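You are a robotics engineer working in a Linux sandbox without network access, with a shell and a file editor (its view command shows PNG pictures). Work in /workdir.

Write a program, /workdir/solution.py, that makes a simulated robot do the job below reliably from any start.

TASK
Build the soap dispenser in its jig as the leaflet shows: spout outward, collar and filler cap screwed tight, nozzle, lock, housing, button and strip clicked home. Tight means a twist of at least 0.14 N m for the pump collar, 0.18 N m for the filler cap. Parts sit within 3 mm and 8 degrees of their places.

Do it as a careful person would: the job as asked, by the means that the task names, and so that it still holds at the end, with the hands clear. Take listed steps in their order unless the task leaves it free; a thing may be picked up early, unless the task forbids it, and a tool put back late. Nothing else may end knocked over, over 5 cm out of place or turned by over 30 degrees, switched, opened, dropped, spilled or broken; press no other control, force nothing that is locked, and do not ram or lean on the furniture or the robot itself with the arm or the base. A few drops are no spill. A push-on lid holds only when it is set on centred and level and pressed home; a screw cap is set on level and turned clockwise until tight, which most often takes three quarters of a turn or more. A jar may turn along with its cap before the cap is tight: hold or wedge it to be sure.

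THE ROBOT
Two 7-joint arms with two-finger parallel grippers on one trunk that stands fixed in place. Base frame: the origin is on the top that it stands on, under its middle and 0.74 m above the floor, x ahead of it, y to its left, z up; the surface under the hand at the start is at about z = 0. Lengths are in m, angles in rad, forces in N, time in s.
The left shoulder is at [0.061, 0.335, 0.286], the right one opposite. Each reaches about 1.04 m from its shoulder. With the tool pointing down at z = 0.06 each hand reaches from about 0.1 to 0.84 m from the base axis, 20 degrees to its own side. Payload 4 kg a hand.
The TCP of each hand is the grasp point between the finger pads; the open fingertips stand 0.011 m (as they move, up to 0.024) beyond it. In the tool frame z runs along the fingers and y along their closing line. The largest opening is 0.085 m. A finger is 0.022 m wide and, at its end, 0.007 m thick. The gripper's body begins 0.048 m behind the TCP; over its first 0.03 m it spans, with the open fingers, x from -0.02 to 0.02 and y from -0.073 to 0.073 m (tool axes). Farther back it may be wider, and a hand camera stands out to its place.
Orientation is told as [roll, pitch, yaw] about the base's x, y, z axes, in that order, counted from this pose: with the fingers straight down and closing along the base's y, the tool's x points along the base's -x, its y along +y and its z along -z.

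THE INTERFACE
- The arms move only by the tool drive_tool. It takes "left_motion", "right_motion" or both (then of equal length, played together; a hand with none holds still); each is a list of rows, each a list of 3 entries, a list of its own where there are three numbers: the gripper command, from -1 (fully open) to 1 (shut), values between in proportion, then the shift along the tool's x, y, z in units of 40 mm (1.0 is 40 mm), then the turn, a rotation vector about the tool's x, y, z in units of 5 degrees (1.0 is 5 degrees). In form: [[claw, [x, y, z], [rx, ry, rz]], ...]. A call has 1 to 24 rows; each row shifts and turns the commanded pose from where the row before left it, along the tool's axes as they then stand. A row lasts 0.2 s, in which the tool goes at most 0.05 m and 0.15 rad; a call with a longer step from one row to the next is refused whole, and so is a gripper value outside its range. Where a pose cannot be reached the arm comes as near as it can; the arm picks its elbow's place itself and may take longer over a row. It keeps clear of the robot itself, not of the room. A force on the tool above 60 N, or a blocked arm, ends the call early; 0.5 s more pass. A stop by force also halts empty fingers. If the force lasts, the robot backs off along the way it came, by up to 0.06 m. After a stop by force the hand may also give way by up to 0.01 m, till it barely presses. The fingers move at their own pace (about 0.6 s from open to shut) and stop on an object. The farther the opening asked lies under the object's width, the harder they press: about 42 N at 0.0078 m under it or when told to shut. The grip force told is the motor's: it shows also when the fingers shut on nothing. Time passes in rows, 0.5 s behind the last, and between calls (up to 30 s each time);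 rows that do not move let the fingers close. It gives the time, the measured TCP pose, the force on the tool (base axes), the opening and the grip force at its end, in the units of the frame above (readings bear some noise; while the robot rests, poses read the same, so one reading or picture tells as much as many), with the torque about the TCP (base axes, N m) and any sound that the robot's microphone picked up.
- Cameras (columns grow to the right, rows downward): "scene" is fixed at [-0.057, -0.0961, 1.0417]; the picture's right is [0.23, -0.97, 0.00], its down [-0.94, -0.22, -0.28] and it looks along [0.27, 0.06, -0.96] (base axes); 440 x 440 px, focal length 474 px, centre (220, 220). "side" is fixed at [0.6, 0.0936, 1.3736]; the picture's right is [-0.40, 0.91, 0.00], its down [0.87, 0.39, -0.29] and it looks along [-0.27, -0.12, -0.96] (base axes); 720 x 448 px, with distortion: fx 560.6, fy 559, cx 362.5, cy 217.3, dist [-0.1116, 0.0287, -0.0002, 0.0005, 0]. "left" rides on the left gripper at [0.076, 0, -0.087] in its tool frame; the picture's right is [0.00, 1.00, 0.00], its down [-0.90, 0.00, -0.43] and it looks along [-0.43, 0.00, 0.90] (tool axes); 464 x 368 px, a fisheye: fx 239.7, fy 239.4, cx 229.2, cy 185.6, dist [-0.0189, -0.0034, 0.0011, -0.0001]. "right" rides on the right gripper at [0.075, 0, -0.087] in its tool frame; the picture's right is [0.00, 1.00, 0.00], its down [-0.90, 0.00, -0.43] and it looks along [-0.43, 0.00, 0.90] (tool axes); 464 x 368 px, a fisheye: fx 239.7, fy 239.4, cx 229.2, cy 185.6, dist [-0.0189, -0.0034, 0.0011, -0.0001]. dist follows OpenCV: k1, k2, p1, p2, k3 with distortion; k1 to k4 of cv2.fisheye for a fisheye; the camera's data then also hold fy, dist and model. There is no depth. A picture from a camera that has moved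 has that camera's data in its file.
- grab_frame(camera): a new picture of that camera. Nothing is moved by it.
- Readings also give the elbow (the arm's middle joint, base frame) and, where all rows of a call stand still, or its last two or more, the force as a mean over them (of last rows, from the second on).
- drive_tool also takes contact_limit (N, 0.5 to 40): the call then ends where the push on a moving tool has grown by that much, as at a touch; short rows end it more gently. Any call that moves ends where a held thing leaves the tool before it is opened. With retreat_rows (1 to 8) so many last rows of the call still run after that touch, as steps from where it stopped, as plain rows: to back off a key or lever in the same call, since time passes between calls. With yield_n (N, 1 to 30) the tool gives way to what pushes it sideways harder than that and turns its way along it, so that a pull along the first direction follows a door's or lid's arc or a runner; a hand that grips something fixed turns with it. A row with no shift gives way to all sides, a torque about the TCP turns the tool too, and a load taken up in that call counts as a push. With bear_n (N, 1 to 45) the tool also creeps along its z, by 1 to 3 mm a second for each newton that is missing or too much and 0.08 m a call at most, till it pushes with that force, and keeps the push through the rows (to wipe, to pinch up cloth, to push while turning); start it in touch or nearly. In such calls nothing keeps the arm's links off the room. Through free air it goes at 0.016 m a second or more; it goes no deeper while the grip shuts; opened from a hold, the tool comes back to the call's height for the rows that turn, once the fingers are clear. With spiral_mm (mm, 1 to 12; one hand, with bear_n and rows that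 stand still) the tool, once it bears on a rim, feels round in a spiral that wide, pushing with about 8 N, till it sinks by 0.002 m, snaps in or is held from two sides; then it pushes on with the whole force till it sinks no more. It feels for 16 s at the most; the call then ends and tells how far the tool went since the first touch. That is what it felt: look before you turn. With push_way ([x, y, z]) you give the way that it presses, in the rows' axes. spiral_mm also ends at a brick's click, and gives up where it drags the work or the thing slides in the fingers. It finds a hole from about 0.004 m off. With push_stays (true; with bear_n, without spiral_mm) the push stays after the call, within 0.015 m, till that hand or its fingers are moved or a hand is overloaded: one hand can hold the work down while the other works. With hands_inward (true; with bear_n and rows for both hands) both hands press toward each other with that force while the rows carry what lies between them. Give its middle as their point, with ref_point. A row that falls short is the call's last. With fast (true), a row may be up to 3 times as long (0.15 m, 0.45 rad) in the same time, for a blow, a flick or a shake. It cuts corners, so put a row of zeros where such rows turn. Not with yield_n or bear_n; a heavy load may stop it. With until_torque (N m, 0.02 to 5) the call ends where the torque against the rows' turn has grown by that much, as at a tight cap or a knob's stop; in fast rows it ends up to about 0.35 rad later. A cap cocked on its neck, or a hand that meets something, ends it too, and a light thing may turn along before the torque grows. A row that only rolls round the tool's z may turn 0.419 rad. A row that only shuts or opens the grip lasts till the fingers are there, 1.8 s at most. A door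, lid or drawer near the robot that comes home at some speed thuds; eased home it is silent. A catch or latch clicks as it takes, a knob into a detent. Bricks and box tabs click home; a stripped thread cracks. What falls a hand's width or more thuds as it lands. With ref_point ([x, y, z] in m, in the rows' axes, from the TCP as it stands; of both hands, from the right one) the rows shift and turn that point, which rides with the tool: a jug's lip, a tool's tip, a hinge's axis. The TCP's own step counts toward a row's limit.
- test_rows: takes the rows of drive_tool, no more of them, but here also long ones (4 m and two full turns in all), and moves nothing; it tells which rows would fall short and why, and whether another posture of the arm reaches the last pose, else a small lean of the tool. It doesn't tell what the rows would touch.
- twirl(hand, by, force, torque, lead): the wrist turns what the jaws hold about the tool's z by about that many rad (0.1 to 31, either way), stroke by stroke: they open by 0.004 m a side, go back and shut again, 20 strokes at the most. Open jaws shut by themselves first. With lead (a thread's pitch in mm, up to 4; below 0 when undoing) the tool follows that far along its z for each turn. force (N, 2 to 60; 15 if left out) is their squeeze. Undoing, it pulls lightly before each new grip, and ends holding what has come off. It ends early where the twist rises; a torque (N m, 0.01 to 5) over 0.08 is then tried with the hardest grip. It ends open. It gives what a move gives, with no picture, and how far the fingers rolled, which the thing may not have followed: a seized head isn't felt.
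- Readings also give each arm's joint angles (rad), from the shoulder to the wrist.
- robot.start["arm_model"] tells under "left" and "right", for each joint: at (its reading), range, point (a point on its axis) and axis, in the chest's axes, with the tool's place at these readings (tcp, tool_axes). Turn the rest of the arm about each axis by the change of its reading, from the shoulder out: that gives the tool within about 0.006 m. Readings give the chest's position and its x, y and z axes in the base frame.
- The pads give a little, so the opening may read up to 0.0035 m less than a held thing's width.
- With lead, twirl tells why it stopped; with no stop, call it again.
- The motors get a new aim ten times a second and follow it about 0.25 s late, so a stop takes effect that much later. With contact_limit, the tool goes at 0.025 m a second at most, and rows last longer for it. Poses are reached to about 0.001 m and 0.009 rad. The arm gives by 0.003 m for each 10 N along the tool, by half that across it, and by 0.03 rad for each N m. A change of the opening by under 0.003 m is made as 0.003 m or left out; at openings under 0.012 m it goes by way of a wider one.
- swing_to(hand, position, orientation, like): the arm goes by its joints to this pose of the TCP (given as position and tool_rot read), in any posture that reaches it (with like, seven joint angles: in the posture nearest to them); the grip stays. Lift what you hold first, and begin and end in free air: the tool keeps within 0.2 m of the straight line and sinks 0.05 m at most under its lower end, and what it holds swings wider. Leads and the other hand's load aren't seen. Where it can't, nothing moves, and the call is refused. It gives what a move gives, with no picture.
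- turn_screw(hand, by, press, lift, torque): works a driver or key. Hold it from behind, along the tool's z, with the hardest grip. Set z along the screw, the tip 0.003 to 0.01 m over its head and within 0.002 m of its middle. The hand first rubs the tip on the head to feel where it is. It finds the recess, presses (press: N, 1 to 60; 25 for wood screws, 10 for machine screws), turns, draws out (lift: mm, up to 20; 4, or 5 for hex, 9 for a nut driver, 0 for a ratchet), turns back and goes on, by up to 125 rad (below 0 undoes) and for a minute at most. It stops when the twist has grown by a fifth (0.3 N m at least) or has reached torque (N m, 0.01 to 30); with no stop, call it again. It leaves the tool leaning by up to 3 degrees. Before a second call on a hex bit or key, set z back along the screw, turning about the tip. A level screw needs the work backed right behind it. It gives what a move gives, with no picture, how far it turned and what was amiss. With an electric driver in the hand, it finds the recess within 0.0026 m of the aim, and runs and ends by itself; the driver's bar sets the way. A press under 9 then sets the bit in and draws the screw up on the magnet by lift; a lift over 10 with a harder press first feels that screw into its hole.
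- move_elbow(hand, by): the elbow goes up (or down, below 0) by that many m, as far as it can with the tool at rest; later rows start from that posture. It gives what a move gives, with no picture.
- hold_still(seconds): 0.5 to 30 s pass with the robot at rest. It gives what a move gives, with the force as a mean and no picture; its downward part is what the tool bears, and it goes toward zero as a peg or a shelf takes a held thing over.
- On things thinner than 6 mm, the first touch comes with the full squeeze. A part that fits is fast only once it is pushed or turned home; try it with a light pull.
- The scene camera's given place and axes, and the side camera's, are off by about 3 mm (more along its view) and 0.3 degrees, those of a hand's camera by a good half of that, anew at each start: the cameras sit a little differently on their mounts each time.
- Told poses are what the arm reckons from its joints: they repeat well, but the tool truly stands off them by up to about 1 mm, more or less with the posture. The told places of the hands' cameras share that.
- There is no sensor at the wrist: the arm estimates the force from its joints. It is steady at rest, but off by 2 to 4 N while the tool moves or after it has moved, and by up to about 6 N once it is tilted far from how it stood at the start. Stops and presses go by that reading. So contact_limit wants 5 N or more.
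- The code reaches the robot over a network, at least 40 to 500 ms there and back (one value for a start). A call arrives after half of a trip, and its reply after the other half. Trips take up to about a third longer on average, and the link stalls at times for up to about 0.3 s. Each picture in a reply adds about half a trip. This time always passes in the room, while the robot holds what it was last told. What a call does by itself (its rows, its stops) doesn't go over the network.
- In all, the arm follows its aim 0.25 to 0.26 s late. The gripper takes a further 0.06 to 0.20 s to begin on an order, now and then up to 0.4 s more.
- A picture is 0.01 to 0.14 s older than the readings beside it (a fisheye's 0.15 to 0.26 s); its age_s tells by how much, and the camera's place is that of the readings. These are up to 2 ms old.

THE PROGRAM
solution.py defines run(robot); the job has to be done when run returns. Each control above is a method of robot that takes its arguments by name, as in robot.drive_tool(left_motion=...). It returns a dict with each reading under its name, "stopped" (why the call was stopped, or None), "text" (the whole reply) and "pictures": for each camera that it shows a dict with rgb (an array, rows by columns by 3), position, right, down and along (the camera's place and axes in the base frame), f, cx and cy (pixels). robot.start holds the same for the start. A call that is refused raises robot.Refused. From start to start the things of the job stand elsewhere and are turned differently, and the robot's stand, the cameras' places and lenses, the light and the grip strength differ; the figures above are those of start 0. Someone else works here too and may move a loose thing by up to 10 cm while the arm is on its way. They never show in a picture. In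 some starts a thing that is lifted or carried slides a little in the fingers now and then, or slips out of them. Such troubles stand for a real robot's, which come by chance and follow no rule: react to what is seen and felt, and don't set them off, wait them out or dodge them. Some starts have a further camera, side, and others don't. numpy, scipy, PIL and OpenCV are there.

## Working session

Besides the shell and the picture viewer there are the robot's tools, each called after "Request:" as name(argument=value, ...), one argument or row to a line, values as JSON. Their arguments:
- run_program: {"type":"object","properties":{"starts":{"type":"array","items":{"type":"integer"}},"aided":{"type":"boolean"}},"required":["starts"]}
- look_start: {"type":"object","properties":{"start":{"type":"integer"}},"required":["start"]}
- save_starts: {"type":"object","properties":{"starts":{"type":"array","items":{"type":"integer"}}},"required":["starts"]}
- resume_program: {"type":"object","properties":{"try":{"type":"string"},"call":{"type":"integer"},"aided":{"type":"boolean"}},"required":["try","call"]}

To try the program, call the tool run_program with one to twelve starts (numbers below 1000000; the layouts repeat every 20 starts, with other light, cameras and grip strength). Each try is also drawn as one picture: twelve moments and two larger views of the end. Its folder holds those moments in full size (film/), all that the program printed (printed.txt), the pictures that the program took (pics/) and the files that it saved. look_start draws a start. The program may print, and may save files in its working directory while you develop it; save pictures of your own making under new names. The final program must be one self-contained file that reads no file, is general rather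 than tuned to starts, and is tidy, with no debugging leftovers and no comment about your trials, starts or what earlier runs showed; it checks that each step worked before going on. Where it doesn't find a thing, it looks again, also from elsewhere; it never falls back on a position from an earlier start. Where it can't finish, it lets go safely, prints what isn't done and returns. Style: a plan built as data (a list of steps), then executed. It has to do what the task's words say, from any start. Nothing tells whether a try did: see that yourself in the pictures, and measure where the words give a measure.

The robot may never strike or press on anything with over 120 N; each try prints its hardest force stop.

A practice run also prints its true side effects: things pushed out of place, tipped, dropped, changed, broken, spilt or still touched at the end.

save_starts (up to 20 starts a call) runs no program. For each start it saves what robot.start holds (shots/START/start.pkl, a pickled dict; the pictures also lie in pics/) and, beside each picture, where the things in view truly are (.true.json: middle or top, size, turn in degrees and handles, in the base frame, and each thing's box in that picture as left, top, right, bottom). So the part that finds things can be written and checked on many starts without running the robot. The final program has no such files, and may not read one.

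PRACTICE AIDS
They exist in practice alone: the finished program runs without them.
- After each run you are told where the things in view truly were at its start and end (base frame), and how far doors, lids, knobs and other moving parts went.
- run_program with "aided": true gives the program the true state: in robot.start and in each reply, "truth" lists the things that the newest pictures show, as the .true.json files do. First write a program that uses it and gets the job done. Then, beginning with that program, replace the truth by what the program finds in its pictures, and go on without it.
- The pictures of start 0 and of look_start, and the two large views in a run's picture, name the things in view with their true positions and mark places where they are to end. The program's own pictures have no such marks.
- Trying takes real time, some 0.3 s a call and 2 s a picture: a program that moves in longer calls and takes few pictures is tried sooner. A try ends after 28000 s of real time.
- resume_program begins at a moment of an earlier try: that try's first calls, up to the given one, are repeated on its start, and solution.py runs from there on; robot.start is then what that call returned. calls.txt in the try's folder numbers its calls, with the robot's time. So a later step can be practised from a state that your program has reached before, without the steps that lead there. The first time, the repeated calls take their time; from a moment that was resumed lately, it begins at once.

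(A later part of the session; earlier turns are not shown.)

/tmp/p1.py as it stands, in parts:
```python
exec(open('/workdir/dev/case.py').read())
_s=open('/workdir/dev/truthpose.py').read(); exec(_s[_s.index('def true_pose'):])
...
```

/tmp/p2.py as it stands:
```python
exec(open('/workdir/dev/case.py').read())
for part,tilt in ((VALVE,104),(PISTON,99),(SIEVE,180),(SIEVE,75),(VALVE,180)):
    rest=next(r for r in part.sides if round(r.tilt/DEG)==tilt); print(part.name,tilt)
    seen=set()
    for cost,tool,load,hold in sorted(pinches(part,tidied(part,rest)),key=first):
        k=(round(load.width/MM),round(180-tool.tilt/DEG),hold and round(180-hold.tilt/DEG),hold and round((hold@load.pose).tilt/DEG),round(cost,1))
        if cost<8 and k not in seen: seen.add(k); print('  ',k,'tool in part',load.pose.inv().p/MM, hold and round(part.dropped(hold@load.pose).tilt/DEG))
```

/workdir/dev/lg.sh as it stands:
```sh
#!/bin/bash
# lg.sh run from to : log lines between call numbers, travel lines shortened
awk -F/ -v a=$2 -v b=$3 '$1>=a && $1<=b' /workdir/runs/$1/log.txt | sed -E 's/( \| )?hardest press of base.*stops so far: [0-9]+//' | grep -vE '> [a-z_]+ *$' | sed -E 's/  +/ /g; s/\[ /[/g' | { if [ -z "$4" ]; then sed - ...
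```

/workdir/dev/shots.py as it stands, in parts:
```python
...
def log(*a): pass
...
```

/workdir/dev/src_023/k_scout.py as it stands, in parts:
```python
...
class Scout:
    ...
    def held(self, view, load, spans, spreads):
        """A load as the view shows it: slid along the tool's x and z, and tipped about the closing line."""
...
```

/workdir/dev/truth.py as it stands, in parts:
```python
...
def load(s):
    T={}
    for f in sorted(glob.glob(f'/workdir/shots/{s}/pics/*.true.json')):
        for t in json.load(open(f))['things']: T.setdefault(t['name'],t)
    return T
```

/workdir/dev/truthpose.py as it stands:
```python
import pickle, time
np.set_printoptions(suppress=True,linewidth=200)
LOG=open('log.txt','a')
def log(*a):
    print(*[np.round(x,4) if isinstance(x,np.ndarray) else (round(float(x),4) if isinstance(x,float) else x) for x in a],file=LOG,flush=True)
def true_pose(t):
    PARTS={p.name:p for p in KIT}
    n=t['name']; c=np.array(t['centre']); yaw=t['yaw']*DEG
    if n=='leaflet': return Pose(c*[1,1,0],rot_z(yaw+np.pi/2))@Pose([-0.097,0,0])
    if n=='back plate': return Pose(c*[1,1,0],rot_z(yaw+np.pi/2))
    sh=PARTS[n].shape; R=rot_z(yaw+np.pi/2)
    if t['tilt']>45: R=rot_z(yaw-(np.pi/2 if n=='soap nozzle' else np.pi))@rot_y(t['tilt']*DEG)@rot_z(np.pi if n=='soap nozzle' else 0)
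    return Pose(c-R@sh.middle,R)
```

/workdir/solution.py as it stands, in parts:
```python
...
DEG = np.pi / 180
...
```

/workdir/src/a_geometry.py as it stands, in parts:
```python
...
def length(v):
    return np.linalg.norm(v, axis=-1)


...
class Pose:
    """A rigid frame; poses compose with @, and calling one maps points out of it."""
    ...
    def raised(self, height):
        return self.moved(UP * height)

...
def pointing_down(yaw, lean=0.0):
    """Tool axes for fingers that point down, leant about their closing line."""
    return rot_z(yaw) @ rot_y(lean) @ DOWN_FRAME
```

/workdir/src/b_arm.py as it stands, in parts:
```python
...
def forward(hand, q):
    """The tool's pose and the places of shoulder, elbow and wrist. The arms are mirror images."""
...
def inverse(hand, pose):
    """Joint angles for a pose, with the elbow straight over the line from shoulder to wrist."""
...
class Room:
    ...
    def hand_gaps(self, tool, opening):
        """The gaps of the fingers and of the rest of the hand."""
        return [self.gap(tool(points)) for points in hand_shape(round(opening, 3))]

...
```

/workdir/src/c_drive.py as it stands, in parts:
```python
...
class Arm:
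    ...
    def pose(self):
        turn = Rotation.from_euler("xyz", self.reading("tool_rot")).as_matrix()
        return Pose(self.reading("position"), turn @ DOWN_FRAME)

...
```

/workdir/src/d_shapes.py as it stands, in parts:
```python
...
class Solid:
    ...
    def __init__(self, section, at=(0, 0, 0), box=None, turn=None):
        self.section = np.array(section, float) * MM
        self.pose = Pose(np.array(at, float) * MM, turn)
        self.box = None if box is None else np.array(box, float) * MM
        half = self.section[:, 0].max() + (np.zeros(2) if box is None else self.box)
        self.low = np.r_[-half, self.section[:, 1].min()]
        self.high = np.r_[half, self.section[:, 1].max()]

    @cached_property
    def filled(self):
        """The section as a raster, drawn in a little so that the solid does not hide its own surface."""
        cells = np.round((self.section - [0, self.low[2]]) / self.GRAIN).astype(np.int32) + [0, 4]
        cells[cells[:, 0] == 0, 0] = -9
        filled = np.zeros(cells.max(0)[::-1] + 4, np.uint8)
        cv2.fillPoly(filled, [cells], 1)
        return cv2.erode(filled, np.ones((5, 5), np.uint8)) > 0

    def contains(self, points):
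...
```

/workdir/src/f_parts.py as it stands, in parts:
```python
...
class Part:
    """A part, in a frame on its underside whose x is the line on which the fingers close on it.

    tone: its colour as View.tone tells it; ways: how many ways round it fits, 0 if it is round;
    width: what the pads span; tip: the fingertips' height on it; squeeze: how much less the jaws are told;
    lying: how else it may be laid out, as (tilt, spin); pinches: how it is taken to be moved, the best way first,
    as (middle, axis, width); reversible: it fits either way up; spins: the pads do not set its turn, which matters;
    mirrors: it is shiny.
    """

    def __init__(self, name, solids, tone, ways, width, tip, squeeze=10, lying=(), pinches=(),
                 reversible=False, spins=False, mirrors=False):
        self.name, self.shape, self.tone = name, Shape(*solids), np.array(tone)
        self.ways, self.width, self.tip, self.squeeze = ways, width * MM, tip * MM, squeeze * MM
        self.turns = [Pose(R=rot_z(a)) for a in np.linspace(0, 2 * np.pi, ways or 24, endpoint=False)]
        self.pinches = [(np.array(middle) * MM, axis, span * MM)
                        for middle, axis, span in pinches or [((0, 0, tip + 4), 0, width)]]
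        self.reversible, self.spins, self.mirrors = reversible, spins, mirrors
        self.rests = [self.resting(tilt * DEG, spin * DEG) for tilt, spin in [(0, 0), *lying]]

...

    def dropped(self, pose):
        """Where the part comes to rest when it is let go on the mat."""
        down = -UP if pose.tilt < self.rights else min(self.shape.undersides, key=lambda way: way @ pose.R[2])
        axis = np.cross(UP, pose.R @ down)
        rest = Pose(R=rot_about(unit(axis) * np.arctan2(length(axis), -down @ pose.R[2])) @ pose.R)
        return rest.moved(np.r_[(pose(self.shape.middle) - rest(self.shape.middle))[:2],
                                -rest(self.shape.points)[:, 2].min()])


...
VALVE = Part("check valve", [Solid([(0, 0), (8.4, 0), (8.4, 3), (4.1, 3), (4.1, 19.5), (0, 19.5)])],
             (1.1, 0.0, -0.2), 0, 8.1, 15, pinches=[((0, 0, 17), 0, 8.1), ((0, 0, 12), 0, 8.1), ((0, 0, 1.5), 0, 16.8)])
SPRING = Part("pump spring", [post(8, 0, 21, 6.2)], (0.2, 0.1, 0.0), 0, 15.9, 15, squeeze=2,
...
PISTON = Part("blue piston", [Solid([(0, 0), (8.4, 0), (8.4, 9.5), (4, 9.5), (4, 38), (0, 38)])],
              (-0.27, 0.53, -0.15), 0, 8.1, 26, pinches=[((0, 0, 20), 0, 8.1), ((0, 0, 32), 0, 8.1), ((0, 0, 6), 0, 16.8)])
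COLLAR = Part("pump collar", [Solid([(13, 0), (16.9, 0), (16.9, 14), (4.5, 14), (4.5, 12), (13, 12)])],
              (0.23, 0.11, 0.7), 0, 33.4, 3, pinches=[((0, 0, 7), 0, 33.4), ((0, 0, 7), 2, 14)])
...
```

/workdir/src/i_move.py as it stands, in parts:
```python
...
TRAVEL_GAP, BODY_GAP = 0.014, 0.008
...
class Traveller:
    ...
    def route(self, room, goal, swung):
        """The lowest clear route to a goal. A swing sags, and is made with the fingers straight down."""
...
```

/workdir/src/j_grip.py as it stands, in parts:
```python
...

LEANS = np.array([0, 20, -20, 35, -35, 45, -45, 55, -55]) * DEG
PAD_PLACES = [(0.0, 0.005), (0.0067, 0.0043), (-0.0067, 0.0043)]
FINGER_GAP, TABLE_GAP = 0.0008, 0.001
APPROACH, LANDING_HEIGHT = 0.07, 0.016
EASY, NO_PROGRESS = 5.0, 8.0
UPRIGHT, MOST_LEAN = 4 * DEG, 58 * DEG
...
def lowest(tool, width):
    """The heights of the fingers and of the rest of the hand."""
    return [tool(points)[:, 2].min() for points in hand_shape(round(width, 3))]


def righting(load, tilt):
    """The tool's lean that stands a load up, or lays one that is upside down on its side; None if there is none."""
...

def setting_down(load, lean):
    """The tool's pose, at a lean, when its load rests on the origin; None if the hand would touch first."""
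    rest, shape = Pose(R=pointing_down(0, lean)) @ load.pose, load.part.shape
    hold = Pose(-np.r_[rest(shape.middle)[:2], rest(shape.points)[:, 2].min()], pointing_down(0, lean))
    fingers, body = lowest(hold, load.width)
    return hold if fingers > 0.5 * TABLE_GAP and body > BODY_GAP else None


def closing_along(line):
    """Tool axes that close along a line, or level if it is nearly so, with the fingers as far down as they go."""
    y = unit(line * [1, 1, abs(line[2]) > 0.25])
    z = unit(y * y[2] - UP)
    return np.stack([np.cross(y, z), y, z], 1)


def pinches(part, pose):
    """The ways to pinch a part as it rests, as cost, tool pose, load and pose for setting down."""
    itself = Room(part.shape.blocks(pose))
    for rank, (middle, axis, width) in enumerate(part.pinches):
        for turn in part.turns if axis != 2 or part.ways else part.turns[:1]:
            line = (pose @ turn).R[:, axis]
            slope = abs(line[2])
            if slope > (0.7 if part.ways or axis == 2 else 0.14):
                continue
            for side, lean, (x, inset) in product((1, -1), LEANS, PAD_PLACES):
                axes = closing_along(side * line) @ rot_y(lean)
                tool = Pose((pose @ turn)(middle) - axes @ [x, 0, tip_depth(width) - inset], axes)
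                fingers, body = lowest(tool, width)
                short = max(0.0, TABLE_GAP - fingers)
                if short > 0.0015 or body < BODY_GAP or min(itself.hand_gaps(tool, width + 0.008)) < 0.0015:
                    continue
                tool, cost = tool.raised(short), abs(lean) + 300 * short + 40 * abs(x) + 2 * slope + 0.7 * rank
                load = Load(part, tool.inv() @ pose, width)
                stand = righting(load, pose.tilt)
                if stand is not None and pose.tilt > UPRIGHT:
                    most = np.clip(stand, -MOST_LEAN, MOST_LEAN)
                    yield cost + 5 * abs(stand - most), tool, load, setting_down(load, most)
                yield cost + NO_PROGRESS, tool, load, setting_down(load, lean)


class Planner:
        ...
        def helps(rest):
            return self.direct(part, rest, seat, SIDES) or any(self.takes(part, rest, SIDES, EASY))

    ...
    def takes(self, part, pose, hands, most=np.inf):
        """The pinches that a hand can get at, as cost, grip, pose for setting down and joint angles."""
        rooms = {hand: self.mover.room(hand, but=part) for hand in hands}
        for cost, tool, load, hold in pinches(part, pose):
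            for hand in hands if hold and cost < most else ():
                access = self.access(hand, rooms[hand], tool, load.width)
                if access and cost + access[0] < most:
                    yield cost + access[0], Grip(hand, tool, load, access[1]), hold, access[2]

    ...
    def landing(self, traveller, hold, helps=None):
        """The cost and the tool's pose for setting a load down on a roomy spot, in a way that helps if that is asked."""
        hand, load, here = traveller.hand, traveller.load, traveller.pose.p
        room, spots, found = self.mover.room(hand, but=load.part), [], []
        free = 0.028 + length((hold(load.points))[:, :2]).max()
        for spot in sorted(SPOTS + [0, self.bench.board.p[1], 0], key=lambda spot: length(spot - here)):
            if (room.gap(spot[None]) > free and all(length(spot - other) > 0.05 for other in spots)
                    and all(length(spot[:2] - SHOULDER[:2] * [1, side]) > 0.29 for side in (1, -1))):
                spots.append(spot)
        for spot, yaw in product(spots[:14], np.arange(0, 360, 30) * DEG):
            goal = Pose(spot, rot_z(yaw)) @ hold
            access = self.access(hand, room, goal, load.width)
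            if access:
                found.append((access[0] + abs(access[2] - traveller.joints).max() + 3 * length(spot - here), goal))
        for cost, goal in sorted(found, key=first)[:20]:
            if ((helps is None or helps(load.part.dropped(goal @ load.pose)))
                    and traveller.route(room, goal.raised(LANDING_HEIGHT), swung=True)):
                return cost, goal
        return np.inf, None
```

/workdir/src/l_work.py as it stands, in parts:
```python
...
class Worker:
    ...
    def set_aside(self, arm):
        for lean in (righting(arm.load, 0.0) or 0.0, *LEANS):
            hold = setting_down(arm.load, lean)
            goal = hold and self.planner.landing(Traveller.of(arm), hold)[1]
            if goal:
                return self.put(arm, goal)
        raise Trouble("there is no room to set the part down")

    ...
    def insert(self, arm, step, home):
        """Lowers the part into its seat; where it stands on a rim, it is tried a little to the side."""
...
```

```bash
cd /workdir; python3 - <<'EOF'
import sys; sys.path.insert(0,'/workdir/dev'); from ed import *
cut('j_grip','def setting_down(','def closing_along(','''def setting_down(load, lean):
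    """The tool's pose, at a lean, when its load or a finger rests on the origin, and how far the load then drops.

    The pose is None if that is too far, or if the hand is too near the mat.
    """
    rest, shape = Pose(R=pointing_down(0, lean)) @ load.pose, load.part.shape
    hold = Pose(-np.r_[rest(shape.middle)[:2], rest(shape.points)[:, 2].min()], pointing_down(0, lean))
    fingers, body = lowest(hold, load.width)
    drop = max(0.0, 0.5 * TABLE_GAP - fingers)
    return hold.raised(drop) if drop < MOST_DROP and body + drop > BODY_GAP else None, drop


''')
sub('j_grip','APPROACH, LANDING_HEIGHT = 0.07, 0.016','APPROACH, LANDING_HEIGHT, MOST_DROP = 0.07, 0.016, 0.0065')
sub('j_grip','''                stand = righting(load, pose.tilt)
                if stand is not None and pose.tilt > UPRIGHT:
                    most = np.clip(stand, -MOST_LEAN, MOST_LEAN)
                    yield cost + 5 * abs(stand - most), tool, load, setting_down(load, most)
                yield cost + NO_PROGRESS, tool, load, setting_down(load, lean)
''','''                ends, stand = [(NO_PROGRESS, lean)], righting(load, pose.tilt)
                if stand is not None and pose.tilt > UPRIGHT:
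                    ends.append((5 * max(0.0, abs(stand) - MOST_LEAN), np.clip(stand, -MOST_LEAN, MOST_LEAN)))
                for more, end in ends:
                    hold, drop = setting_down(load, end)
                    if hold:
                        yield cost + more + 250 * drop, tool, load, hold
''')
sub('j_grip','for hand in hands if hold and cost < most else ():','for hand in hands if cost < most else ():')
sub('j_grip','''        for turn in part.turns if axis != 2 or part.ways else part.turns[:1]:
''','''        for turn in part.turns if part.ways else part.turns[:1 if axis == 2 else 12]:
''')
sub('j_grip','''        for cost, goal in sorted(found, key=first)[:20]:
            if ((helps is None or helps(load.part.dropped(goal @ load.pose)))
                    and traveller.route(room, goal.raised(LANDING_HEIGHT), swung=True)):
                return cost, goal
''','''        failed = []
        for cost, yaw, goal in sorted(found, key=first):
            if failed.count(yaw) < 2:
                if ((helps is None or helps(load.part.dropped(goal @ load.pose)))
                        and traveller.route(room, goal.raised(LANDING_HEIGHT), swung=True)):
                    return cost, goal
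                failed.append(yaw)
''')
sub('j_grip','3 * length(spot - here), goal))','3 * length(spot - here),\n                              yaw, goal))')
sub('l_work','hold = setting_down(arm.load, lean)','hold = setting_down(arm.load, lean)[0]')
sub('f_parts','pinches=[((0, 0, 20), 0, 8.1), ((0, 0, 32), 0, 8.1), ((0, 0, 6), 0, 16.8)])','\n              pinches=[((0, 0, 23), 0, 8.1), ((0, 0, 6), 0, 16.8), ((0, 0, 32), 0, 8.1)])')
sub('f_parts','0, 8.1, 26, \n','0, 8.1, 26,\n')
EOF
export OMP_NUM_THREADS=1 OPENBLAS_NUM_THREADS=1; time timeout 570 python3 /tmp/p1.py '[0,1,2]' valve piston sieve cap barrel
```

```text
barrel 86/0 [0.19 0.05] cpu5 w20 L45/41 t0>0
barrel 86/0 [0.17 0.16] cpu8 w20 L20/58 t8>0
barrel 86/0 [0.44 0.04] cpu10 w20 L20/58 t8>0
barrel 180/0 [0.19 0.09] cpu20 w16 L35/55 t90>86; w20 L20/58 t8>0
barrel 180/0 [0.39 0.23] cpu18 w16 L45/45 t90>86; w20 L20/58 t8>0
barrel 180/0 [ 0.39 -0.31] cpu15 w16 L45/45 t90>86; w20 L20/58 t8>0
valve 104/0 [0.17 0.01] cpu20 NONE
valve 104/0 [0.29 0.43] cpu8 NONE
valve 104/0 [ 0.34 -0.24] cpu18 NONE
valve 180/0 [ 0.26 -0.3 ] cpu10 NONE
valve 180/0 [0.23 0.26] cpu13 NONE
valve 180/0 [0.29 0.28] cpu13 NONE
piston 99/0 [0.27 0.05] cpu17 w8 L0/0 t99>99; w8 L55/44 t0>0
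piston 99/0 [ 0.34 -0.17] cpu13 w8 L20/20 t99>99; w8 L55/44 t0>0
piston 99/0 [0.35 0.31] cpu4 w8 L0/0 t99>99; w8 L55/44 t0>0
piston 180/0 [0.35 0.17] cpu24 w17 L35/55 t90>99; w8 L55/44 t0>0
piston 180/0 [ 0.44 -0.23] cpu21 w17 L35/55 t90>99; w8 L55/44 t0>0
piston 180/0 [ 0.22 -0.19] cpu18 w17 L55/35 t90>99; w8 L55/44 t0>0
sieve 75/0 [ 0.25 -0.1 ] cpu11 w25 L35/40 t0>0
sieve 75/0 [ 0.38 -0.06] cpu7 w25 L20/55 t0>0
sieve 75/0 [ 0.5  -0.12] cpu3 w25 L20/55 t0>0
sieve 180/0 [ 0.32 -0.11] cpu18 w17 L20/58 t102>75; w25 L20/55 t0>0
sieve 180/0 [0.19 0.21] cpu15 w17 L20/58 t102>75; w25 L20/55 t0>0
sieve 180/0 [ 0.5 -0.2] cpu15 w17 L20/58 t102>75; w25 L20/55 t0>0
cap 90/0 [ 0.44 -0.18] cpu6 w36 L35/55 t0>0
cap 90/0 [0.48 0.4 ] cpu51 w36 L0/0 t90>90; w36 L0/58 t32>0
cap 90/0 [0.39 0.05] cpu5 w36 L0/58 t32>0
cap 180/0 [0.51 0.27] cpu26 w36 L35/55 t90>90; w36 L45/45 t0>0
cap 180/0 [0.21 0.24] cpu19 w36 L35/55 t90>90; w36 L35/55 t0>0
cap 180/0 [ 0.16 -0.19] cpu17 w36 L45/45 t90>90; w36 L0/58 t32>0
real	3m47.521s
user	7m16.695s
sys	0m6.373s
```

```bash
cd /workdir; python3 - <<'EOF'
import sys; sys.path.insert(0,'/workdir/dev'); from ed import *
cut('f_parts','    @cached_property\n    def rights','    def dropped','')
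sub('f_parts','reversible=False, spins=False, mirrors=False):','rights=20, reversible=False, spins=False, mirrors=False):')
sub('f_parts','self.reversible, self.spins, self.mirrors = reversible, spins, mirrors','self.rights, self.reversible, self.spins, self.mirrors = rights * DEG, reversible, spins, mirrors')
sub('f_parts','''as (middle, axis, width); reversible: it fits either way up; spins: the pads do not set its turn, which matters;
    mirrors: it is shiny.''','''as (middle, axis, width); rights: the tilt from which it rocks back onto its foot;
    reversible: it fits either way up; spins: the pads do not set its turn, which matters; mirrors: it is shiny.''')
sub('f_parts','0, 8.1, 15, pinches=[((0, 0, 17), 0, 8.1), ((0, 0, 12), 0, 8.1), ((0, 0, 1.5), 0, 16.8)])','0, 8.1, 15, rights=38,\n             pinches=[((0, 0, 10), 0, 8.1), ((0, 0, 16), 0, 8.1), ((0, 0, 1.5), 0, 16.8)])')
sub('j_grip','[0, 20, -20,','[0, 10, -10, 20, -20,')
sub('j_grip','if short > 0.0015 or body < BODY_GAP or min(itself.hand_gaps(tool, width + 0.008)) < 0.0015:\n                    continue\n                tool, cost = tool.raised(short), abs(lean) + 300 * short + 40 * abs(x) + 2 * slope + 0.7 * rank',
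'''tool = tool.raised(short)
                if short > 0.003 or body < BODY_GAP or min(itself.hand_gaps(tool, width + 0.008)) < 0.0012:
                    continue
                cost = abs(lean) + np.interp(short, (0, 0.0015, 0.003), (0, 0.45, 1.8)) + 40 * abs(x) + 2 * slope + 0.7 * rank''')
sub('j_grip','EASY, NO_PROGRESS = 5.0, 8.0','EASY, NO_PROGRESS = 6.5, 8.0')
EOF
sed -i 's/for part,tilt in .*/for part,tilt in ((VALVE,104),(PISTON,99)):/' /tmp/p2.py; python3 /tmp/p2.py
export OMP_NUM_THREADS=1 OPENBLAS_NUM_THREADS=1; time timeout 570 python3 /tmp/p1.py '[0,1,2]' valve piston
```

```text
check valve 104
   (8, 55, 49, 0, np.float64(3.2)) tool in part [ 0.   21.57 23.39] 0
   (8, 10, 58, 36, np.float64(4.4)) tool in part [ 0.   22.3  14.66] 0
   (17, 10, 58, 36, np.float64(5.1)) tool in part [ 0.   20.42  6.64] 0
   (8, 10, 58, 36, np.float64(5.8)) tool in part [ 0.   22.07 13.78] 0
   (17, 20, 58, 26, np.float64(5.9)) tool in part [ 0.   21.72  9.46] 0
   (17, 10, 58, 36, np.float64(6.3)) tool in part [ 0.   19.2   0.01] 0
blue piston 99
   (8, 45, 54, 0, np.float64(1.3)) tool in part [ 0.   20.87 29.32] 0
   (8, 55, 44, 0, np.float64(1.4)) tool in part [ 0.   19.36 32.72] 0
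   (8, 45, 54, 0, np.float64(3.5)) tool in part [ 0.   22.21 38.12] 0
   (8, 55, 44, 0, np.float64(3.6)) tool in part [ 0.   20.7  41.52] 0
   (8, 35, 58, 6, np.float64(3.7)) tool in part [ 0.   22.94 34.55] 0
   (17, 35, 58, 6, np.float64(4.7)) tool in part [ 0.   19.8  14.16] 0
valve 104/0 [0.17 0.01] cpu3 w17 L10/58 t36>0
valve 104/0 [0.29 0.43] cpu1 w8 L10/58 t36>0
valve 104/0 [ 0.34 -0.24] cpu2 w8 L10/58 t36>0
valve 180/0 [ 0.26 -0.3 ] cpu15 w17 L35/55 t90>104; w8 L10/58 t36>0
valve 180/0 [0.23 0.26] cpu16 w17 L35/55 t90>104; w8 L10/58 t36>0
valve 180/0 [0.29 0.28] cpu15 w17 L35/55 t90>104; w8 L10/58 t36>0
piston 99/0 [0.27 0.05] cpu5 w8 L0/0 t99>99; w17 L35/58 t6>0
piston 99/0 [ 0.34 -0.17] cpu2 w8 L45/54 t0>0
piston 99/0 [0.35 0.31] cpu4 w8 L0/0 t99>99; w17 L35/58 t6>0
piston 180/0 [0.35 0.17] cpu29 w8 L35/55 t90>99; w8 L55/44 t0>0
piston 180/0 [ 0.44 -0.23] cpu25 w8 L35/55 t90>99; w8 L35/58 t6>0
piston 180/0 [ 0.22 -0.19] cpu22 w8 L35/55 t90>99; w8 L45/54 t0>0
real	1m20.616s
user	2m16.627s
sys	0m2.890s
```

```bash
cd /workdir; grep -n "blocked" runs/026_start15/log.txt | cut -c1-220; n=$(grep -m1 blocked runs/026_start15/log.txt | cut -d/ -f1); W=260 bash dev/lg.sh 026_start15 $((n-22)) $((n+45)) 1 | cut -c1-260; grep calib runs/026_start15/log.txt | tail -1
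```

```text
143:482/67/1026    > drive_tool the left upper arm leant on something, up to 72 N | stopped in row 4 (left hand): the arm was blocked (upper arm on something outside); the commanded pose is now the measured one
144:482/67/1026 TROUBLE soap nozzle the left arm was stopped: stopped in row 4 (left hand): the arm was blocked (upper arm on something outside); the commanded pose is now the measured one
149:495/68/1049    > drive_tool the left upper arm leant on something, up to 79 N | stopped in row 4 (left hand): the arm was blocked (upper arm on something outside); the commanded pose is now the measured one
150:495/68/1049 TROUBLE soap nozzle the left arm was stopped: stopped in row 4 (left hand): the arm was blocked (upper arm on something outside); the commanded pose is now the measured one
469/66/996 14:13.9[-0.2,-0.5](1,0,1) 12:11.7[-0.2,-0.4](1,1,2) 10:9.7[-0.0,-0.3](1,0,1) 8:7.5[0.2,-0.2](1,0,0) 6:5.3[0.1,-0.3](0,1,-1) 4:4.3[0.3,-0.3](1,1,-0) 2:1.9[-0.0,-0.0](0,1,0) 0:-0.4[-0.0,0.3](0,1,0) -2:-0.9[0.2,0.2](0,1,3) -4:-0.9[0.2,0.2](-0,1,8) 
472/66/1000 travel left swing 5 24 1 z 0.13 0.13 [0.385 0.259 0.11 ] -60.0 0.0 [0.21 0.48 -0.08 2.13 0.38 0.83 0.46] [0.21 0.33 0. 2.14 0. 0.68 -2.31]
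477/67/1016 inspect soap nozzle [1.35 1.01 0.73 0.67 0.6 0.5 ] ERR [0.9 0.4 0.2] tilt 90/90 yaw -1
477/67/1016 pick soap nozzle left moving [0.343 0.335 0.026] -60.7171 45.0 0.0424 0.0264
478/67/1018 travel left swing 1 3 5 z 0.13 0.13 [0.343 0.335 0.089] -60.7171 45.0 [0.26 0.37 0.06 2.17 -0.04 0.61 -2.26] [-0.02 0.24 0. 2.28 0. 0.62 -2.06]
482/67/1026 > drive_tool the left upper arm leant on something, up to 72 N | stopped in row 4 (left hand): the arm was blocked (upper arm on something outside); the commanded pose is now the measured one
482/67/1026 TROUBLE soap nozzle the left arm was stopped: stopped in row 4 (left hand): the arm was blocked (upper arm on something outside); the commanded pose is now the measured one
485/67/1031 travel left swing 5 3 1 z 0.13 0.13 [0.385 0.26 0.11 ] -60.7171 0.0 [-1.34 0.58 -0.66 2.42 -0.8 0.56 -0.58] [0.21 0.33 0. 2.14 0. 0.68 -2.29]
490/68/1039 inspect soap nozzle [1.37 1. 0.93 0.77 0.67 0.62] ERR [0.7 0.1 0.2] tilt 90/90 yaw -1
490/68/1039 pick soap nozzle left moving [0.343 0.335 0.026] -60.5275 45.0 0.0424 0.0264
491/68/1041 travel left swing 1 3 5 z 0.13 0.13 [0.343 0.335 0.089] -60.5275 45.0 [0.23 0.37 0.03 2.16 -0.02 0.61 -2.27] [-0.02 0.24 0. 2.28 0. 0.62 -2.07]
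495/68/1049 > drive_tool the left upper arm leant on something, up to 79 N | stopped in row 4 (left hand): the arm was blocked (upper arm on something outside); the commanded pose is now the measured one
495/68/1049 TROUBLE soap nozzle the left arm was stopped: stopped in row 4 (left hand): the arm was blocked (upper arm on something outside); the commanded pose is now the measured one
498/68/1053 travel left swing 5 3 1 z 0.13 0.13 [0.385 0.26 0.11 ] -60.5275 0.0 [-1.34 0.59 -0.67 2.43 -0.81 0.56 -0.59] [0.21 0.33 0. 2.14 0. 0.68 -2.3 ]
503/69/1062 inspect soap nozzle [1.39 1.03 0.89 0.73 0.54 0.51] ERR [0.8 0.2 0.2] tilt 90/90 yaw -0
503/69/1062 pick soap nozzle left moving [0.348 0.327 0.025] -60.4912 0.0001 0.0424 0.0264
505/69/1066 travel left rows 1 2 1 z 0.11 0.0879 [0.348 0.327 0.088] -60.4912 0.0001 [0.23 0.37 0.03 2.16 -0.02 0.61 -2.27] [0.01 0.36 0. 2.32 0. 0.46 -2.1 ]
508/69/1072 width 0.0265 0.0264 16.3 [-0.212 0.099 0.416]
513/69/1078 INJECT soap nozzle [0.389 0.337 0.1 ] (array([49., 208., 8.]), 90)
513/69/1078 TROUBLE soap nozzle INJECTED
517/69/1083 travel left swing 1 16 1 z 0.13 0.16 [0.322 0.332 0.16 ] 180.0 0.0 [0. 0.32 0.04 2.15 -0.03 0.67 -2.03] [-0.01 0.12 0. 2.29 0. 0.73 0.01]
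520/70/1091 search soap nozzle 1 missing []
520/70/1091 travel left swing 1 16 1 z 0.16 0.13 [0.417 0.288 0.093] 60.0 0.0 [-0.06 0.12 -0.06 2.29 0.02 0.73 -0.01] [0.12 0.37 0. 2.05 0. 0.71 1.98]
524/71/1102 travel left swing 1 16 1 z 0.13 0.13 [0.417 0.288 0.093] 180.0 0.0 [0.09 0.46 -0.04 2.09 0.04 0.59 1.94] [0.12 0.37 0. 2.05 0. 0.71 -0.12]
64/16/145 calib [-0.75  0.11  1.51] [-4.    0.48  0.23] sup 0.6742 tilt [-2.8 -3.5] [366.58  79.72  -0.  ] [-0.004 -0.246  0.   ] 0.1348 0.1412
```

```bash
cd /workdir; W=200 bash dev/lg.sh 026_start3 241 300 | grep -v travel;  W=200 bash dev/lg.sh 026_start4 105 150 | grep -v travel; W=200 bash dev/lg.sh 026_start2 597 606 | grep -v travel; W=200 bash dev/lg.sh 026_start13 95 161 | grep -v travel
```

```text
241/34/510 examine lock barrel 3 [0.47 -0.149 0.016] [1.04 1.04 1.03 1.01] ERR [1. 0.2 0. ] tilt 0/0 yaw 0
241/34/510 pick lock barrel right [0.47 -0.151 0.047] -95.8229 0.0 0.0357 0.0197
247/34/530 width 0.0196 0.0197 33.8 [-0.332 -0.2 -0.778]
249/35/532 held [-0.557 0.419 -0.442] sup 0.1934 ERR [0.1 -0.7 -0.3] tilt 1/0 yaw 0
251/35/535 TROUBLE lock barrel the fingers did not close on it as expected
268/38/565 examine lock barrel 3 [0.47 -0.151 0.016] [1.06 0.95 0.95 0.93] ERR [1. 0.2 0. ] tilt 0/0 yaw 0
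268/38/565 pick lock barrel right [0.471 -0.151 0.047] -69.9968 0.0 0.0357 0.0197
274/38/586 width 0.0196 0.0197 31.0 [0.01 -0.089 -0.378]
276/39/587 held [-1.27 0.62 0.47] sup 0.2739 ERR [1.1 -1. -0.8] tilt 1/0 yaw -0
283/40/594 beside 0.5009 [0.435 0.565 -0.059] ERR [1.1 -1.9 -1.2] tilt 1/0 yaw 0
283/40/594 plate [-0.936 0.995 -0.239] 0.0659 sup 0.6876 592
289/41/599 plate [0.534 -0.097 0.229] -0.011 sup 0.557 903
289/41/599 again [0.381 -0.097 0. ] pose [0.062 0.147 0.085] ERR [1.6 -1.7 -1.3] tilt 1/0 yaw 0
295/41/608 16:15.1[0.7,0.4](-1,-0,1) 13:12.2[0.0,0.0](-2,1,-1) 10:9.0[0.2,-0.5](-2,1,1) 7:7.2[0.2,-0.4](-1,-1,3) 4:5.0[0.5,-0.2](0,0,5) 
298/41/612 > drive_tool heard: snap
298/41/612 2:3.9[-0.1,0.0](-1,-1,9) 0:3.5[0.2,0.1](-2,-2,12) -2:-0.4[-0.1,-0.1](-1,-1,7) CLICK
113/24/218 in place tank seal 1.0 228 ERR [-0.3 0.3 0. ] tilt 0/0 yaw -0
117/25/237 inspect lock barrel [1.35 1.06 0.83] ERR [1.3 0.3 0.1] tilt 86/86 yaw 0
117/25/237 pick lock barrel left moving [0.381 -0.113 0.028] -114.5761 20.0 0.0357 0.0197
123/25/258 width 0.0164 0.0197 0.1 [-0.232 -0.531 0.677]
125/25/261 TROUBLE lock barrel the fingers did not close on it as expected
139/27/302 inspect lock barrel [1.24 1.02 0.81] ERR [2.1 -0.4 0.1] tilt 86/86 yaw -0
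139/27/302 pick lock barrel right moving [0.352 -0.174 0.03 ] -122.4257 35.0 0.0357 0.0197
145/27/317 width 0.0192 0.0197 18.4 [0.654 -0.173 -0.228]
597/61/1635 examine push button 3 [0.452 0.214 0.008] [1.48 1.47 1.46 1.46] ERR [-0. -0.7 -0.5] tilt 0/0 yaw 0
597/61/1635 pick push button left moving [0.452 0.213 0.024] 12.0868 0.0001 0.0595 0.0435
603/61/1678 width 0.0403 0.0435 0.0 [0.036 -0.076 -0.97 ]
605/61/1681 TROUBLE soap nozzle the fingers did not close on it as expected
97/22/197 plate [-0.156 0.657 0.565] -0.3465 sup 0.755 965
97/22/197 again [-0.15 0.657 0. ] pose [0.327 0.233 0.978] ERR [-0.3 -0.2 -0. ] tilt 0/0 yaw -0
102/22/203 11:12.0[0.0,-0.3](-1,1,-1) 8:8.3[0.6,-0.1](1,-0,-0) 5:4.9[-0.2,0.1](-1,2,-0) 4:5.0[-0.3,0.2](-1,2,-1) 
114/24/223 in place tank seal 1.0 225 ERR [0.2 -1.7 -0. ] tilt 0/0 yaw -0
114/24/223 TROUBLE lock barrel the fingers cannot get at it
119/25/232 search lock barrel 1 missing []
123/26/238 inspect lock barrel [1.2 0.99 0.91] ERR [1.5 -1.3 0.1] tilt 86/86 yaw 0
123/26/238 pick lock barrel left moving [0.344 0.019 0.028] 172.165 0.0001 0.04 0.032
128/26/247 width 0.0323 0.032 18.9 [0.788 -0.143 0.882]
142/26/262 14:14.1[-0.1,0.0](-0,0,-1) 12:12.2[0.1,0.1](-0,0,-0) 10:10.7[0.2,-0.4](0,0,-0) 8:8.0[0.6,-0.3](1,1,-1) 6:6.8[0.4,-0.2](0,1,-1) 4:3.9[0.5,-0.5](0,1,-0) 2:2.5[0.4,-0.4](0,1,-1) -0:0.2[0.5,-0.
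150/27/286 inspect lock barrel [1.25 1.02 0.89] ERR [1.3 -0.7 0.1] tilt 86/86 yaw -0
150/27/286 pick lock barrel left moving [0.313 -0.001 0.03 ] 91.6614 35.0 0.0357 0.0197
156/27/307 width 0.0195 0.0197 19.3 [0.163 -0.477 -0.128]
161/27/314 INJECT lock barrel [0.305 0.002 0.13 ] (array([-100., -67., 9.]), 86)
161/27/314 TROUBLE lock barrel INJECTED
```

```bash
cd /workdir; cat > /tmp/e1.py <<'EOF'
exec(open('/workdir/dev/shots.py').read())
R=[]
for f in sorted(glob.glob('/workdir/runs/02[2-6]*/log.txt')):
    for l in open(f):
        if ' travel ' in l:
            a=re.findall(r'\[([^\]]*)\]',l); q=np.array(a[-2].split(),float); hand=l.split()[2]
            tool,J=forward(hand,q); q0=inverse(hand,tool); J0=forward(hand,q0)[1]
            R.append((length(J[1]-J0[1]),abs(J[1][1]),*q0,*q,f.split('/')[3],l.split('/')[0],hand,tool))
print(len(R))
A=np.array([r[:16] for r in R])
for lo,hi in zip([0,1,1.5,1.8,2,2.1,2.2,2.3,2.4],[1,1.5,1.8,2,2.1,2.2,2.3,2.4,2.6]):
    m=(A[:,5]>lo)&(A[:,5]<=hi); print(lo,hi,m.sum(),np.percentile(A[m,0],[50,90,99,100]) if m.any() else '')
for r in sorted(R,key=lambda r:-r[0])[:25]: print('%.2f %.2f'%r[:2],np.array(r[2:9]),np.array(r[9:16]),*r[16:19],r[19].p,round(180-r[19].tilt/DEG))
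EOF
python3 /tmp/e1.py; ls runs/026_start15; sed -n 480,484p runs/026_start15/calls.txt | cut -c1-300
```

```text
3734
0 1 65 [0.   0.03 0.06 0.07]
1 1.5 642 [0.   0.02 0.06 0.09]
1.5 1.8 888 [0.   0.02 0.09 0.18]
1.8 2 857 [0.   0.02 0.1  0.2 ]
2 2.1 356 [0.   0.02 0.14 0.28]
2.1 2.2 349 [0.01 0.03 0.11 0.23]
2.2 2.3 246 [0.   0.02 0.07 0.13]
2.3 2.4 157 [0.   0.02 0.22 0.26]
2.4 2.6 174 [0.   0.06 0.17 0.22]
0.28 0.22 [ 0.94 -0.41  0.    2.07  0.    1.48 -0.95] [-0.46 -0.65 -0.54  2.07 -0.32  1.64 -0.02] 023_start16 150 left [0.15 0.21 0.33] 0
0.28 0.22 [ 0.94 -0.41  0.    2.07  0.    1.48 -0.95] [-0.46 -0.65 -0.54  2.07 -0.32  1.64 -0.02] 023_start6 307 left [0.15 0.21 0.33] 0
0.26 0.02 [ 0.71  0.64  0.    2.38 -1.34 -0.85  0.16] [ 1.46  1.    1.13  2.38  0.15 -0.16 -1.44] 023_start14 130 left [0.49 0.26 0.12] 51
0.23 0.68 [-0.65  0.81  0.    2.13 -1.34  1.04 -0.22] [-1.26  1.07 -0.92  2.13 -0.63  0.39 -0.85] 026_start1 1057 right [ 0.49 -0.33  0.1 ] 58
0.22 0.52 [ 0.04  0.66  0.    2.35 -0.98  0.86  3.  ] [-0.62  0.92 -0.97  2.35 -0.06  0.45  1.95] 023_start27 203 left [0.25 0.13 0.09] 45
0.22 0.60 [-0.36  0.55  0.    2.42 -1.05  0.79  2.91] [-1.08  0.83 -1.06  2.42 -0.02  0.36  1.74] 023_start15 129 right [ 0.32 -0.22  0.1 ] 41
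0.22 0.43 [ 0.39  0.54  0.    2.36  1.49 -0.73 -0.35] [-0.33  0.82 -1.06  2.36  0.54 -0.05  0.65] 023_start13 143 right [ 0.32 -0.    0.12] 45
0.22 0.68 [-0.59  0.93  0.    2.09 -0.94  1.22  3.03] [-1.14  1.14 -0.81  2.09 -0.35  0.78  2.37] 023_start8 130 right [ 0.37 -0.26  0.1 ] 66
0.20 0.01 [ 0.61  0.75  0.    2.42 -1.12 -0.97 -0.04] [ 1.21  0.96  0.85  2.42 -0.58 -0.45 -0.71] 023_start6 388 left [0.51 0.3  0.1 ] 55
0.20 0.01 [1.16 0.66 0.   2.32 1.34 0.94 0.2 ] [1.79 0.88 0.91 2.32 0.86 0.34 0.69] 026_start12 190 right [ 0.4  -0.17  0.12] 52
0.20 0.11 [ 1.28  0.7   0.    1.81  0.18  1.22 -2.97] [ 0.7   0.93 -0.96  1.81  0.66  1.49  2.72] 023_start9 369 left [0.19 0.07 0.1 ] 35
0.19 0.53 [-0.1   0.54  0.    2.04 -1.17  0.51  2.03] [-0.76  0.76 -0.99  2.04  0.65  0.28  0.34] 023_start6 278 left [0.55 0.24 0.12] 33
0.18 0.38 [ 0.39  0.81  0.    2.39  1.17 -0.8   0.08] [-0.13  0.97 -0.73  2.39  0.56 -0.33  0.79] 023_start13 142 right [ 0.31 -0.    0.04] 45
0.18 0.11 [ 1.31  0.66  0.    1.62 -0.01  0.86 -3.03] [ 0.76  0.87 -0.97  1.62  0.78  1.09  2.61] 023_start9 114 left [ 0.19 -0.15  0.1 ] 1
0.18 0.04 [1.58 0.74 0.   1.8  0.21 0.27 2.76] [ 1.05  0.92 -0.86  1.8   1.34  0.71  1.87] 023_start8 329 right [0.07 0.24 0.05] 20
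0.17 0.04 [ 1.58  0.72  0.    1.77  0.01  0.65 -0.02] [ 1.06  0.9  -0.86  1.77  0.87  0.9  -0.75] 022_start25 445 right [0.06 0.14 0.04] 0
0.17 0.14 [1.17 0.69 0.   1.65 0.09 0.45 2.95] [ 0.65  0.87 -0.89  1.65  1.12  0.78  2.17] 023_start8 345 right [0.31 0.22 0.1 ] 20
0.16 0.24 [ 0.9   0.58  0.    2.33 -0.15  0.57  3.04] [ 0.32  0.74 -0.82  2.33  0.61  0.7   2.17] 022_start25 189 left [0.17 0.16 0.04] 20
0.16 0.35 [ 0.53  0.54  0.    2.46 -0.18  0.48  3.06] [-0.06  0.7  -0.83  2.46  0.65  0.61  2.08] 023_start6 72 right [ 0.18 -0.23  0.04] 20
0.14 0.36 [ 0.37  0.63  0.    1.82 -0.14  1.02  2.86] [-0.12  0.76 -0.76  1.82  0.36  1.07  2.34] 022_start25 195 left [0.37 0.17 0.09] 20
0.13 0.18 [ 0.08  0.47  0.    2.13  0.18  0.88 -2.85] [ 0.67  0.6   0.82  2.13 -0.29  0.9  -2.29] 022_start25 545 left [0.32 0.35 0.1 ] 20
0.13 0.05 [ 0.73  0.69  0.    2.21  1.31  0.63 -2.74] [ 1.18  0.79  0.64  2.21  0.74  0.25 -2.21] 026_start2 1037 left [0.44 0.22 0.05] 35
0.13 0.15 [ 0.88  0.94  0.    1.67 -1.11  0.9   2.45] [ 0.52  1.03 -0.6   1.67 -0.51  0.59  2.02] 026_start15 382 left [ 0.21 -0.2   0.04] 45
0.13 0.56 [-0.46  0.69  0.    2.39 -0.37  0.67  3.11] [-0.89  0.78 -0.59  2.39  0.18  0.63  2.44] 023_start40 667 right [ 0.2  -0.32  0.04] 35
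0.13 0.38 [ 0.64  0.17  0.    2.44 -0.01  0.53  3.04] [-0.34  0.36 -1.22  2.44  0.57  0.65  2.34] 023_start6 68 right [ 0.24 -0.19  0.12] 0
benches.pkl
calls.txt
film
film.png
held.pkl
log.txt
pics
printed.txt
shots.pkl
solution.py
480 1021.3 s swing_to
481 1024.2 s drive_tool
482 1026.5 s drive_tool
483 1027.8 s hold_still
484 1029.7 s drive_tool
```

```bash
cd /workdir; python3 - <<'EOF'
exec(open('/workdir/dev/shots.py').read())
for s in (1,-1):
  for z in (0.13,0.089,0.026):
    P=Pose((0.343,0.335,z),pointing_down(-60.7*DEG,s*45*DEG)); q=inverse('left',P); print(s,z,q,forward('left',q)[1][1:].ravel())
q=np.array([-1.34,0.58,-0.66,2.42,-0.8,0.56,-0.58]); T,J=forward('left',q); print(T.p,T.tilt/DEG,T.yaw/DEG,J,inverse('left',T))
EOF
```

```text
1 0.13 [ 0.44  0.68  0.    1.9   0.44  1.28 -2.81] [0.3  0.22 0.61 0.45 0.14 0.35]
1 0.089 [ 0.44  0.77  0.    1.91  0.46  1.19 -2.86] [0.32 0.2  0.59 0.45 0.14 0.31]
1 0.026 [ 0.44  0.91  0.    1.91  0.49  1.06 -2.93] [0.36 0.19 0.54 0.45 0.14 0.24]
-1 0.13 [-0.84  0.49  0.    2.44 -1.07  0.87 -0.26] [0.19 0.48 0.66 0.24 0.53 0.35]
-1 0.089 [-0.84  0.64  0.    2.46 -1.21  0.8  -0.04] [0.23 0.52 0.62 0.24 0.53 0.31]
-1 0.026 [-0.84  0.88  0.    2.46 -1.45  0.74  0.28] [0.28 0.57 0.55 0.24 0.53 0.24]
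[0.35 0.35 0.12] 136.93096695848902 -61.001558720691996 [[0.06 0.33 0.29]
 [0.11 0.55 0.64]
 [0.24 0.53 0.35]] [-0.85  0.49  0.    2.42 -1.05  0.85 -0.25]
```

```bash
cd /workdir; cat > /tmp/b1.py <<'EOF'
import glob,re,sys,collections,numpy as np
D=collections.defaultdict(list)
for f in sorted(g for a in sys.argv[1:] for g in glob.glob('/workdir/runs/%s/log.txt'%a)):
    L=open(f).read().split('\n'); name=None
    for i,l in enumerate(L):
        if ' pick ' in l: name=l.split()[3]
        if ' held ' in l: held=l
        if ' beside ' in l:
            sup=float(l.split()[2]); a=re.findall(r'\[([^\]]*)\]',l); d=np.array(a[0].split(),float)
            bad='shifted' in L[i+1]
            D[name].append((sup,d))
            if bad or sup<0.27 or np.hypot(d[0],d[2])>1.5: print(f.split('/')[3],name,'REGRIP' if bad else 'go on',re.sub(' +',' ',l),'|',re.sub(' +',' ',held.split('held')[1]))
for n,v in D.items(): s=np.array([x[0] for x in v]); d=np.array([x[1] for x in v]); print(n,len(v),np.round(np.percentile(s,[0,10,50]),2),np.round(np.median(d,0),1),np.round(np.percentile(abs(d),90,0),1))
EOF
python3 /tmp/b1.py '02[456]*'
```

```text
024_start0 nozzle go on 313/44/651 beside 0.5628 ERR [-0.3 -0.3 2.6] tilt 1/0 yaw 2 |  [-0.31 0.15 1.34] sup 0.5961 ERR [-0.5 0.1 -1. ] tilt 0/0 yaw 1
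026_start1 spring REGRIP 502/72/947 beside 0.5779 [ 2.26 0.19 -0.03] ERR [-0. -2.6 -0.7] tilt 0/0 yaw 0 |  [-1.84 -0.28 0.27] sup 0.5394 ERR [ 0.3 -2.3 -0.7] tilt 0/0 yaw 0
026_start1 spring REGRIP 571/80/1063 beside 0.7364 [ 1.89 -0.84 -0.11] ERR [-0.1 -2.6 -0.2] tilt 1/0 yaw -0 |  [-2.1 -0.46 -0.28] sup 0.5671 ERR [-2.8 -1.2 -0.8] tilt 1/0 yaw 0
026_start1 tank REGRIP 852/115/1612 beside 0.5771 [ 1.71 -1.61 -0.63] ERR [ 0.1 -2.2 -1.7] tilt 0/0 yaw -0 |  [-1.1 0.25 0.55] sup 0.6227 ERR [-2.9 0.4 -1.2] tilt 0/0 yaw 0
026_start1 strip REGRIP 937/124/1746 beside 0.6574 [-4.09 -0.31 0.06] ERR [-0.9 3.1 -0.3] tilt 0/0 yaw -0 |  [-0.052 -0.913 0.015] sup 0.4686 ERR [-3.3 1.4 -0.7] tilt 0/0 yaw -0
026_start10 strip REGRIP 1110/155/2449 beside 0.5851 [0.43 0.15 1.9 ] ERR [-0.7 0.1 2.1] tilt 1/0 yaw 0 |  [-0.37 -0.31 1.05] sup 0.5899 ERR [-0.3 0.3 -0.9] tilt 0/0 yaw -1
026_start10 strip REGRIP 1146/158/2505 beside 0.468 [-0.2 -0.13 1.69] ERR [-0.9 0.4 2.5] tilt 0/0 yaw 0 |  [-0.707 0.635 0.08 ] sup 0.6316 ERR [ 0. 0.8 -0.9] tilt 0/0 yaw 0
026_start18 body REGRIP 364/53/706 beside 0.6366 [0.85 0.26 1.83] ERR [0.2 0.1 3.3] tilt 0/0 yaw -0 |  [ 0.007 -0.042 0.012] sup 0.6319 ERR [-0.1 0.2 -0.1] tilt 0/0 yaw 0
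seal 15 [0.42 0.46 0.55] [-0.1  0.2 -0. ] [0.7 0.7 0.2]
barrel 14 [0.5  0.51 0.58] [-0.2 -0.   0.1] [0.8 0.5 0.4]
nozzle 9 [0.42 0.53 0.59] [-0.1  0.   0.3] [0.4 0.4 1.2]
body 10 [0.49 0.5  0.58] [-0.2  0.  -0.1] [0.9 0.6 0.8]
valve 8 [0.39 0.45 0.52] [-0.   0.3  0.1] [0.3 0.7 1. ]
spring 10 [0.55 0.56 0.63] [0.2 0.1 0. ] [1.9 0.7 0.4]
piston 7 [0.51 0.53 0.6 ] [-0.1  0.2  0.1] [0.8 0.4 1. ]
collar 7 [0.67 0.68 0.73] [ 0.  -0.1  0.1] [0.5 1.1 0.5]
housing 7 [0.69 0.69 0.71] [ 0.3  0.1 -0. ] [0.4 1.  0.5]
button 7 [0.47 0.49 0.56] [ 0.2 -0.2  0.1] [0.3 0.5 0.5]
tank 8 [0.57 0.57 0.59] [-0.1  0.  -0.2] [1.1 1.6 0.7]
strip 9 [0.47 0.56 0.63] [-0.1  0.   0.3] [1.2 0.8 1.7]
sieve 6 [0.5  0.51 0.53] [-0.   0.2  0. ] [1.2 0.6 0.2]
cap 6 [0.7  0.71 0.76] [-0.1 -0.2 -0.1] [0.4 0.9 0.4]
```

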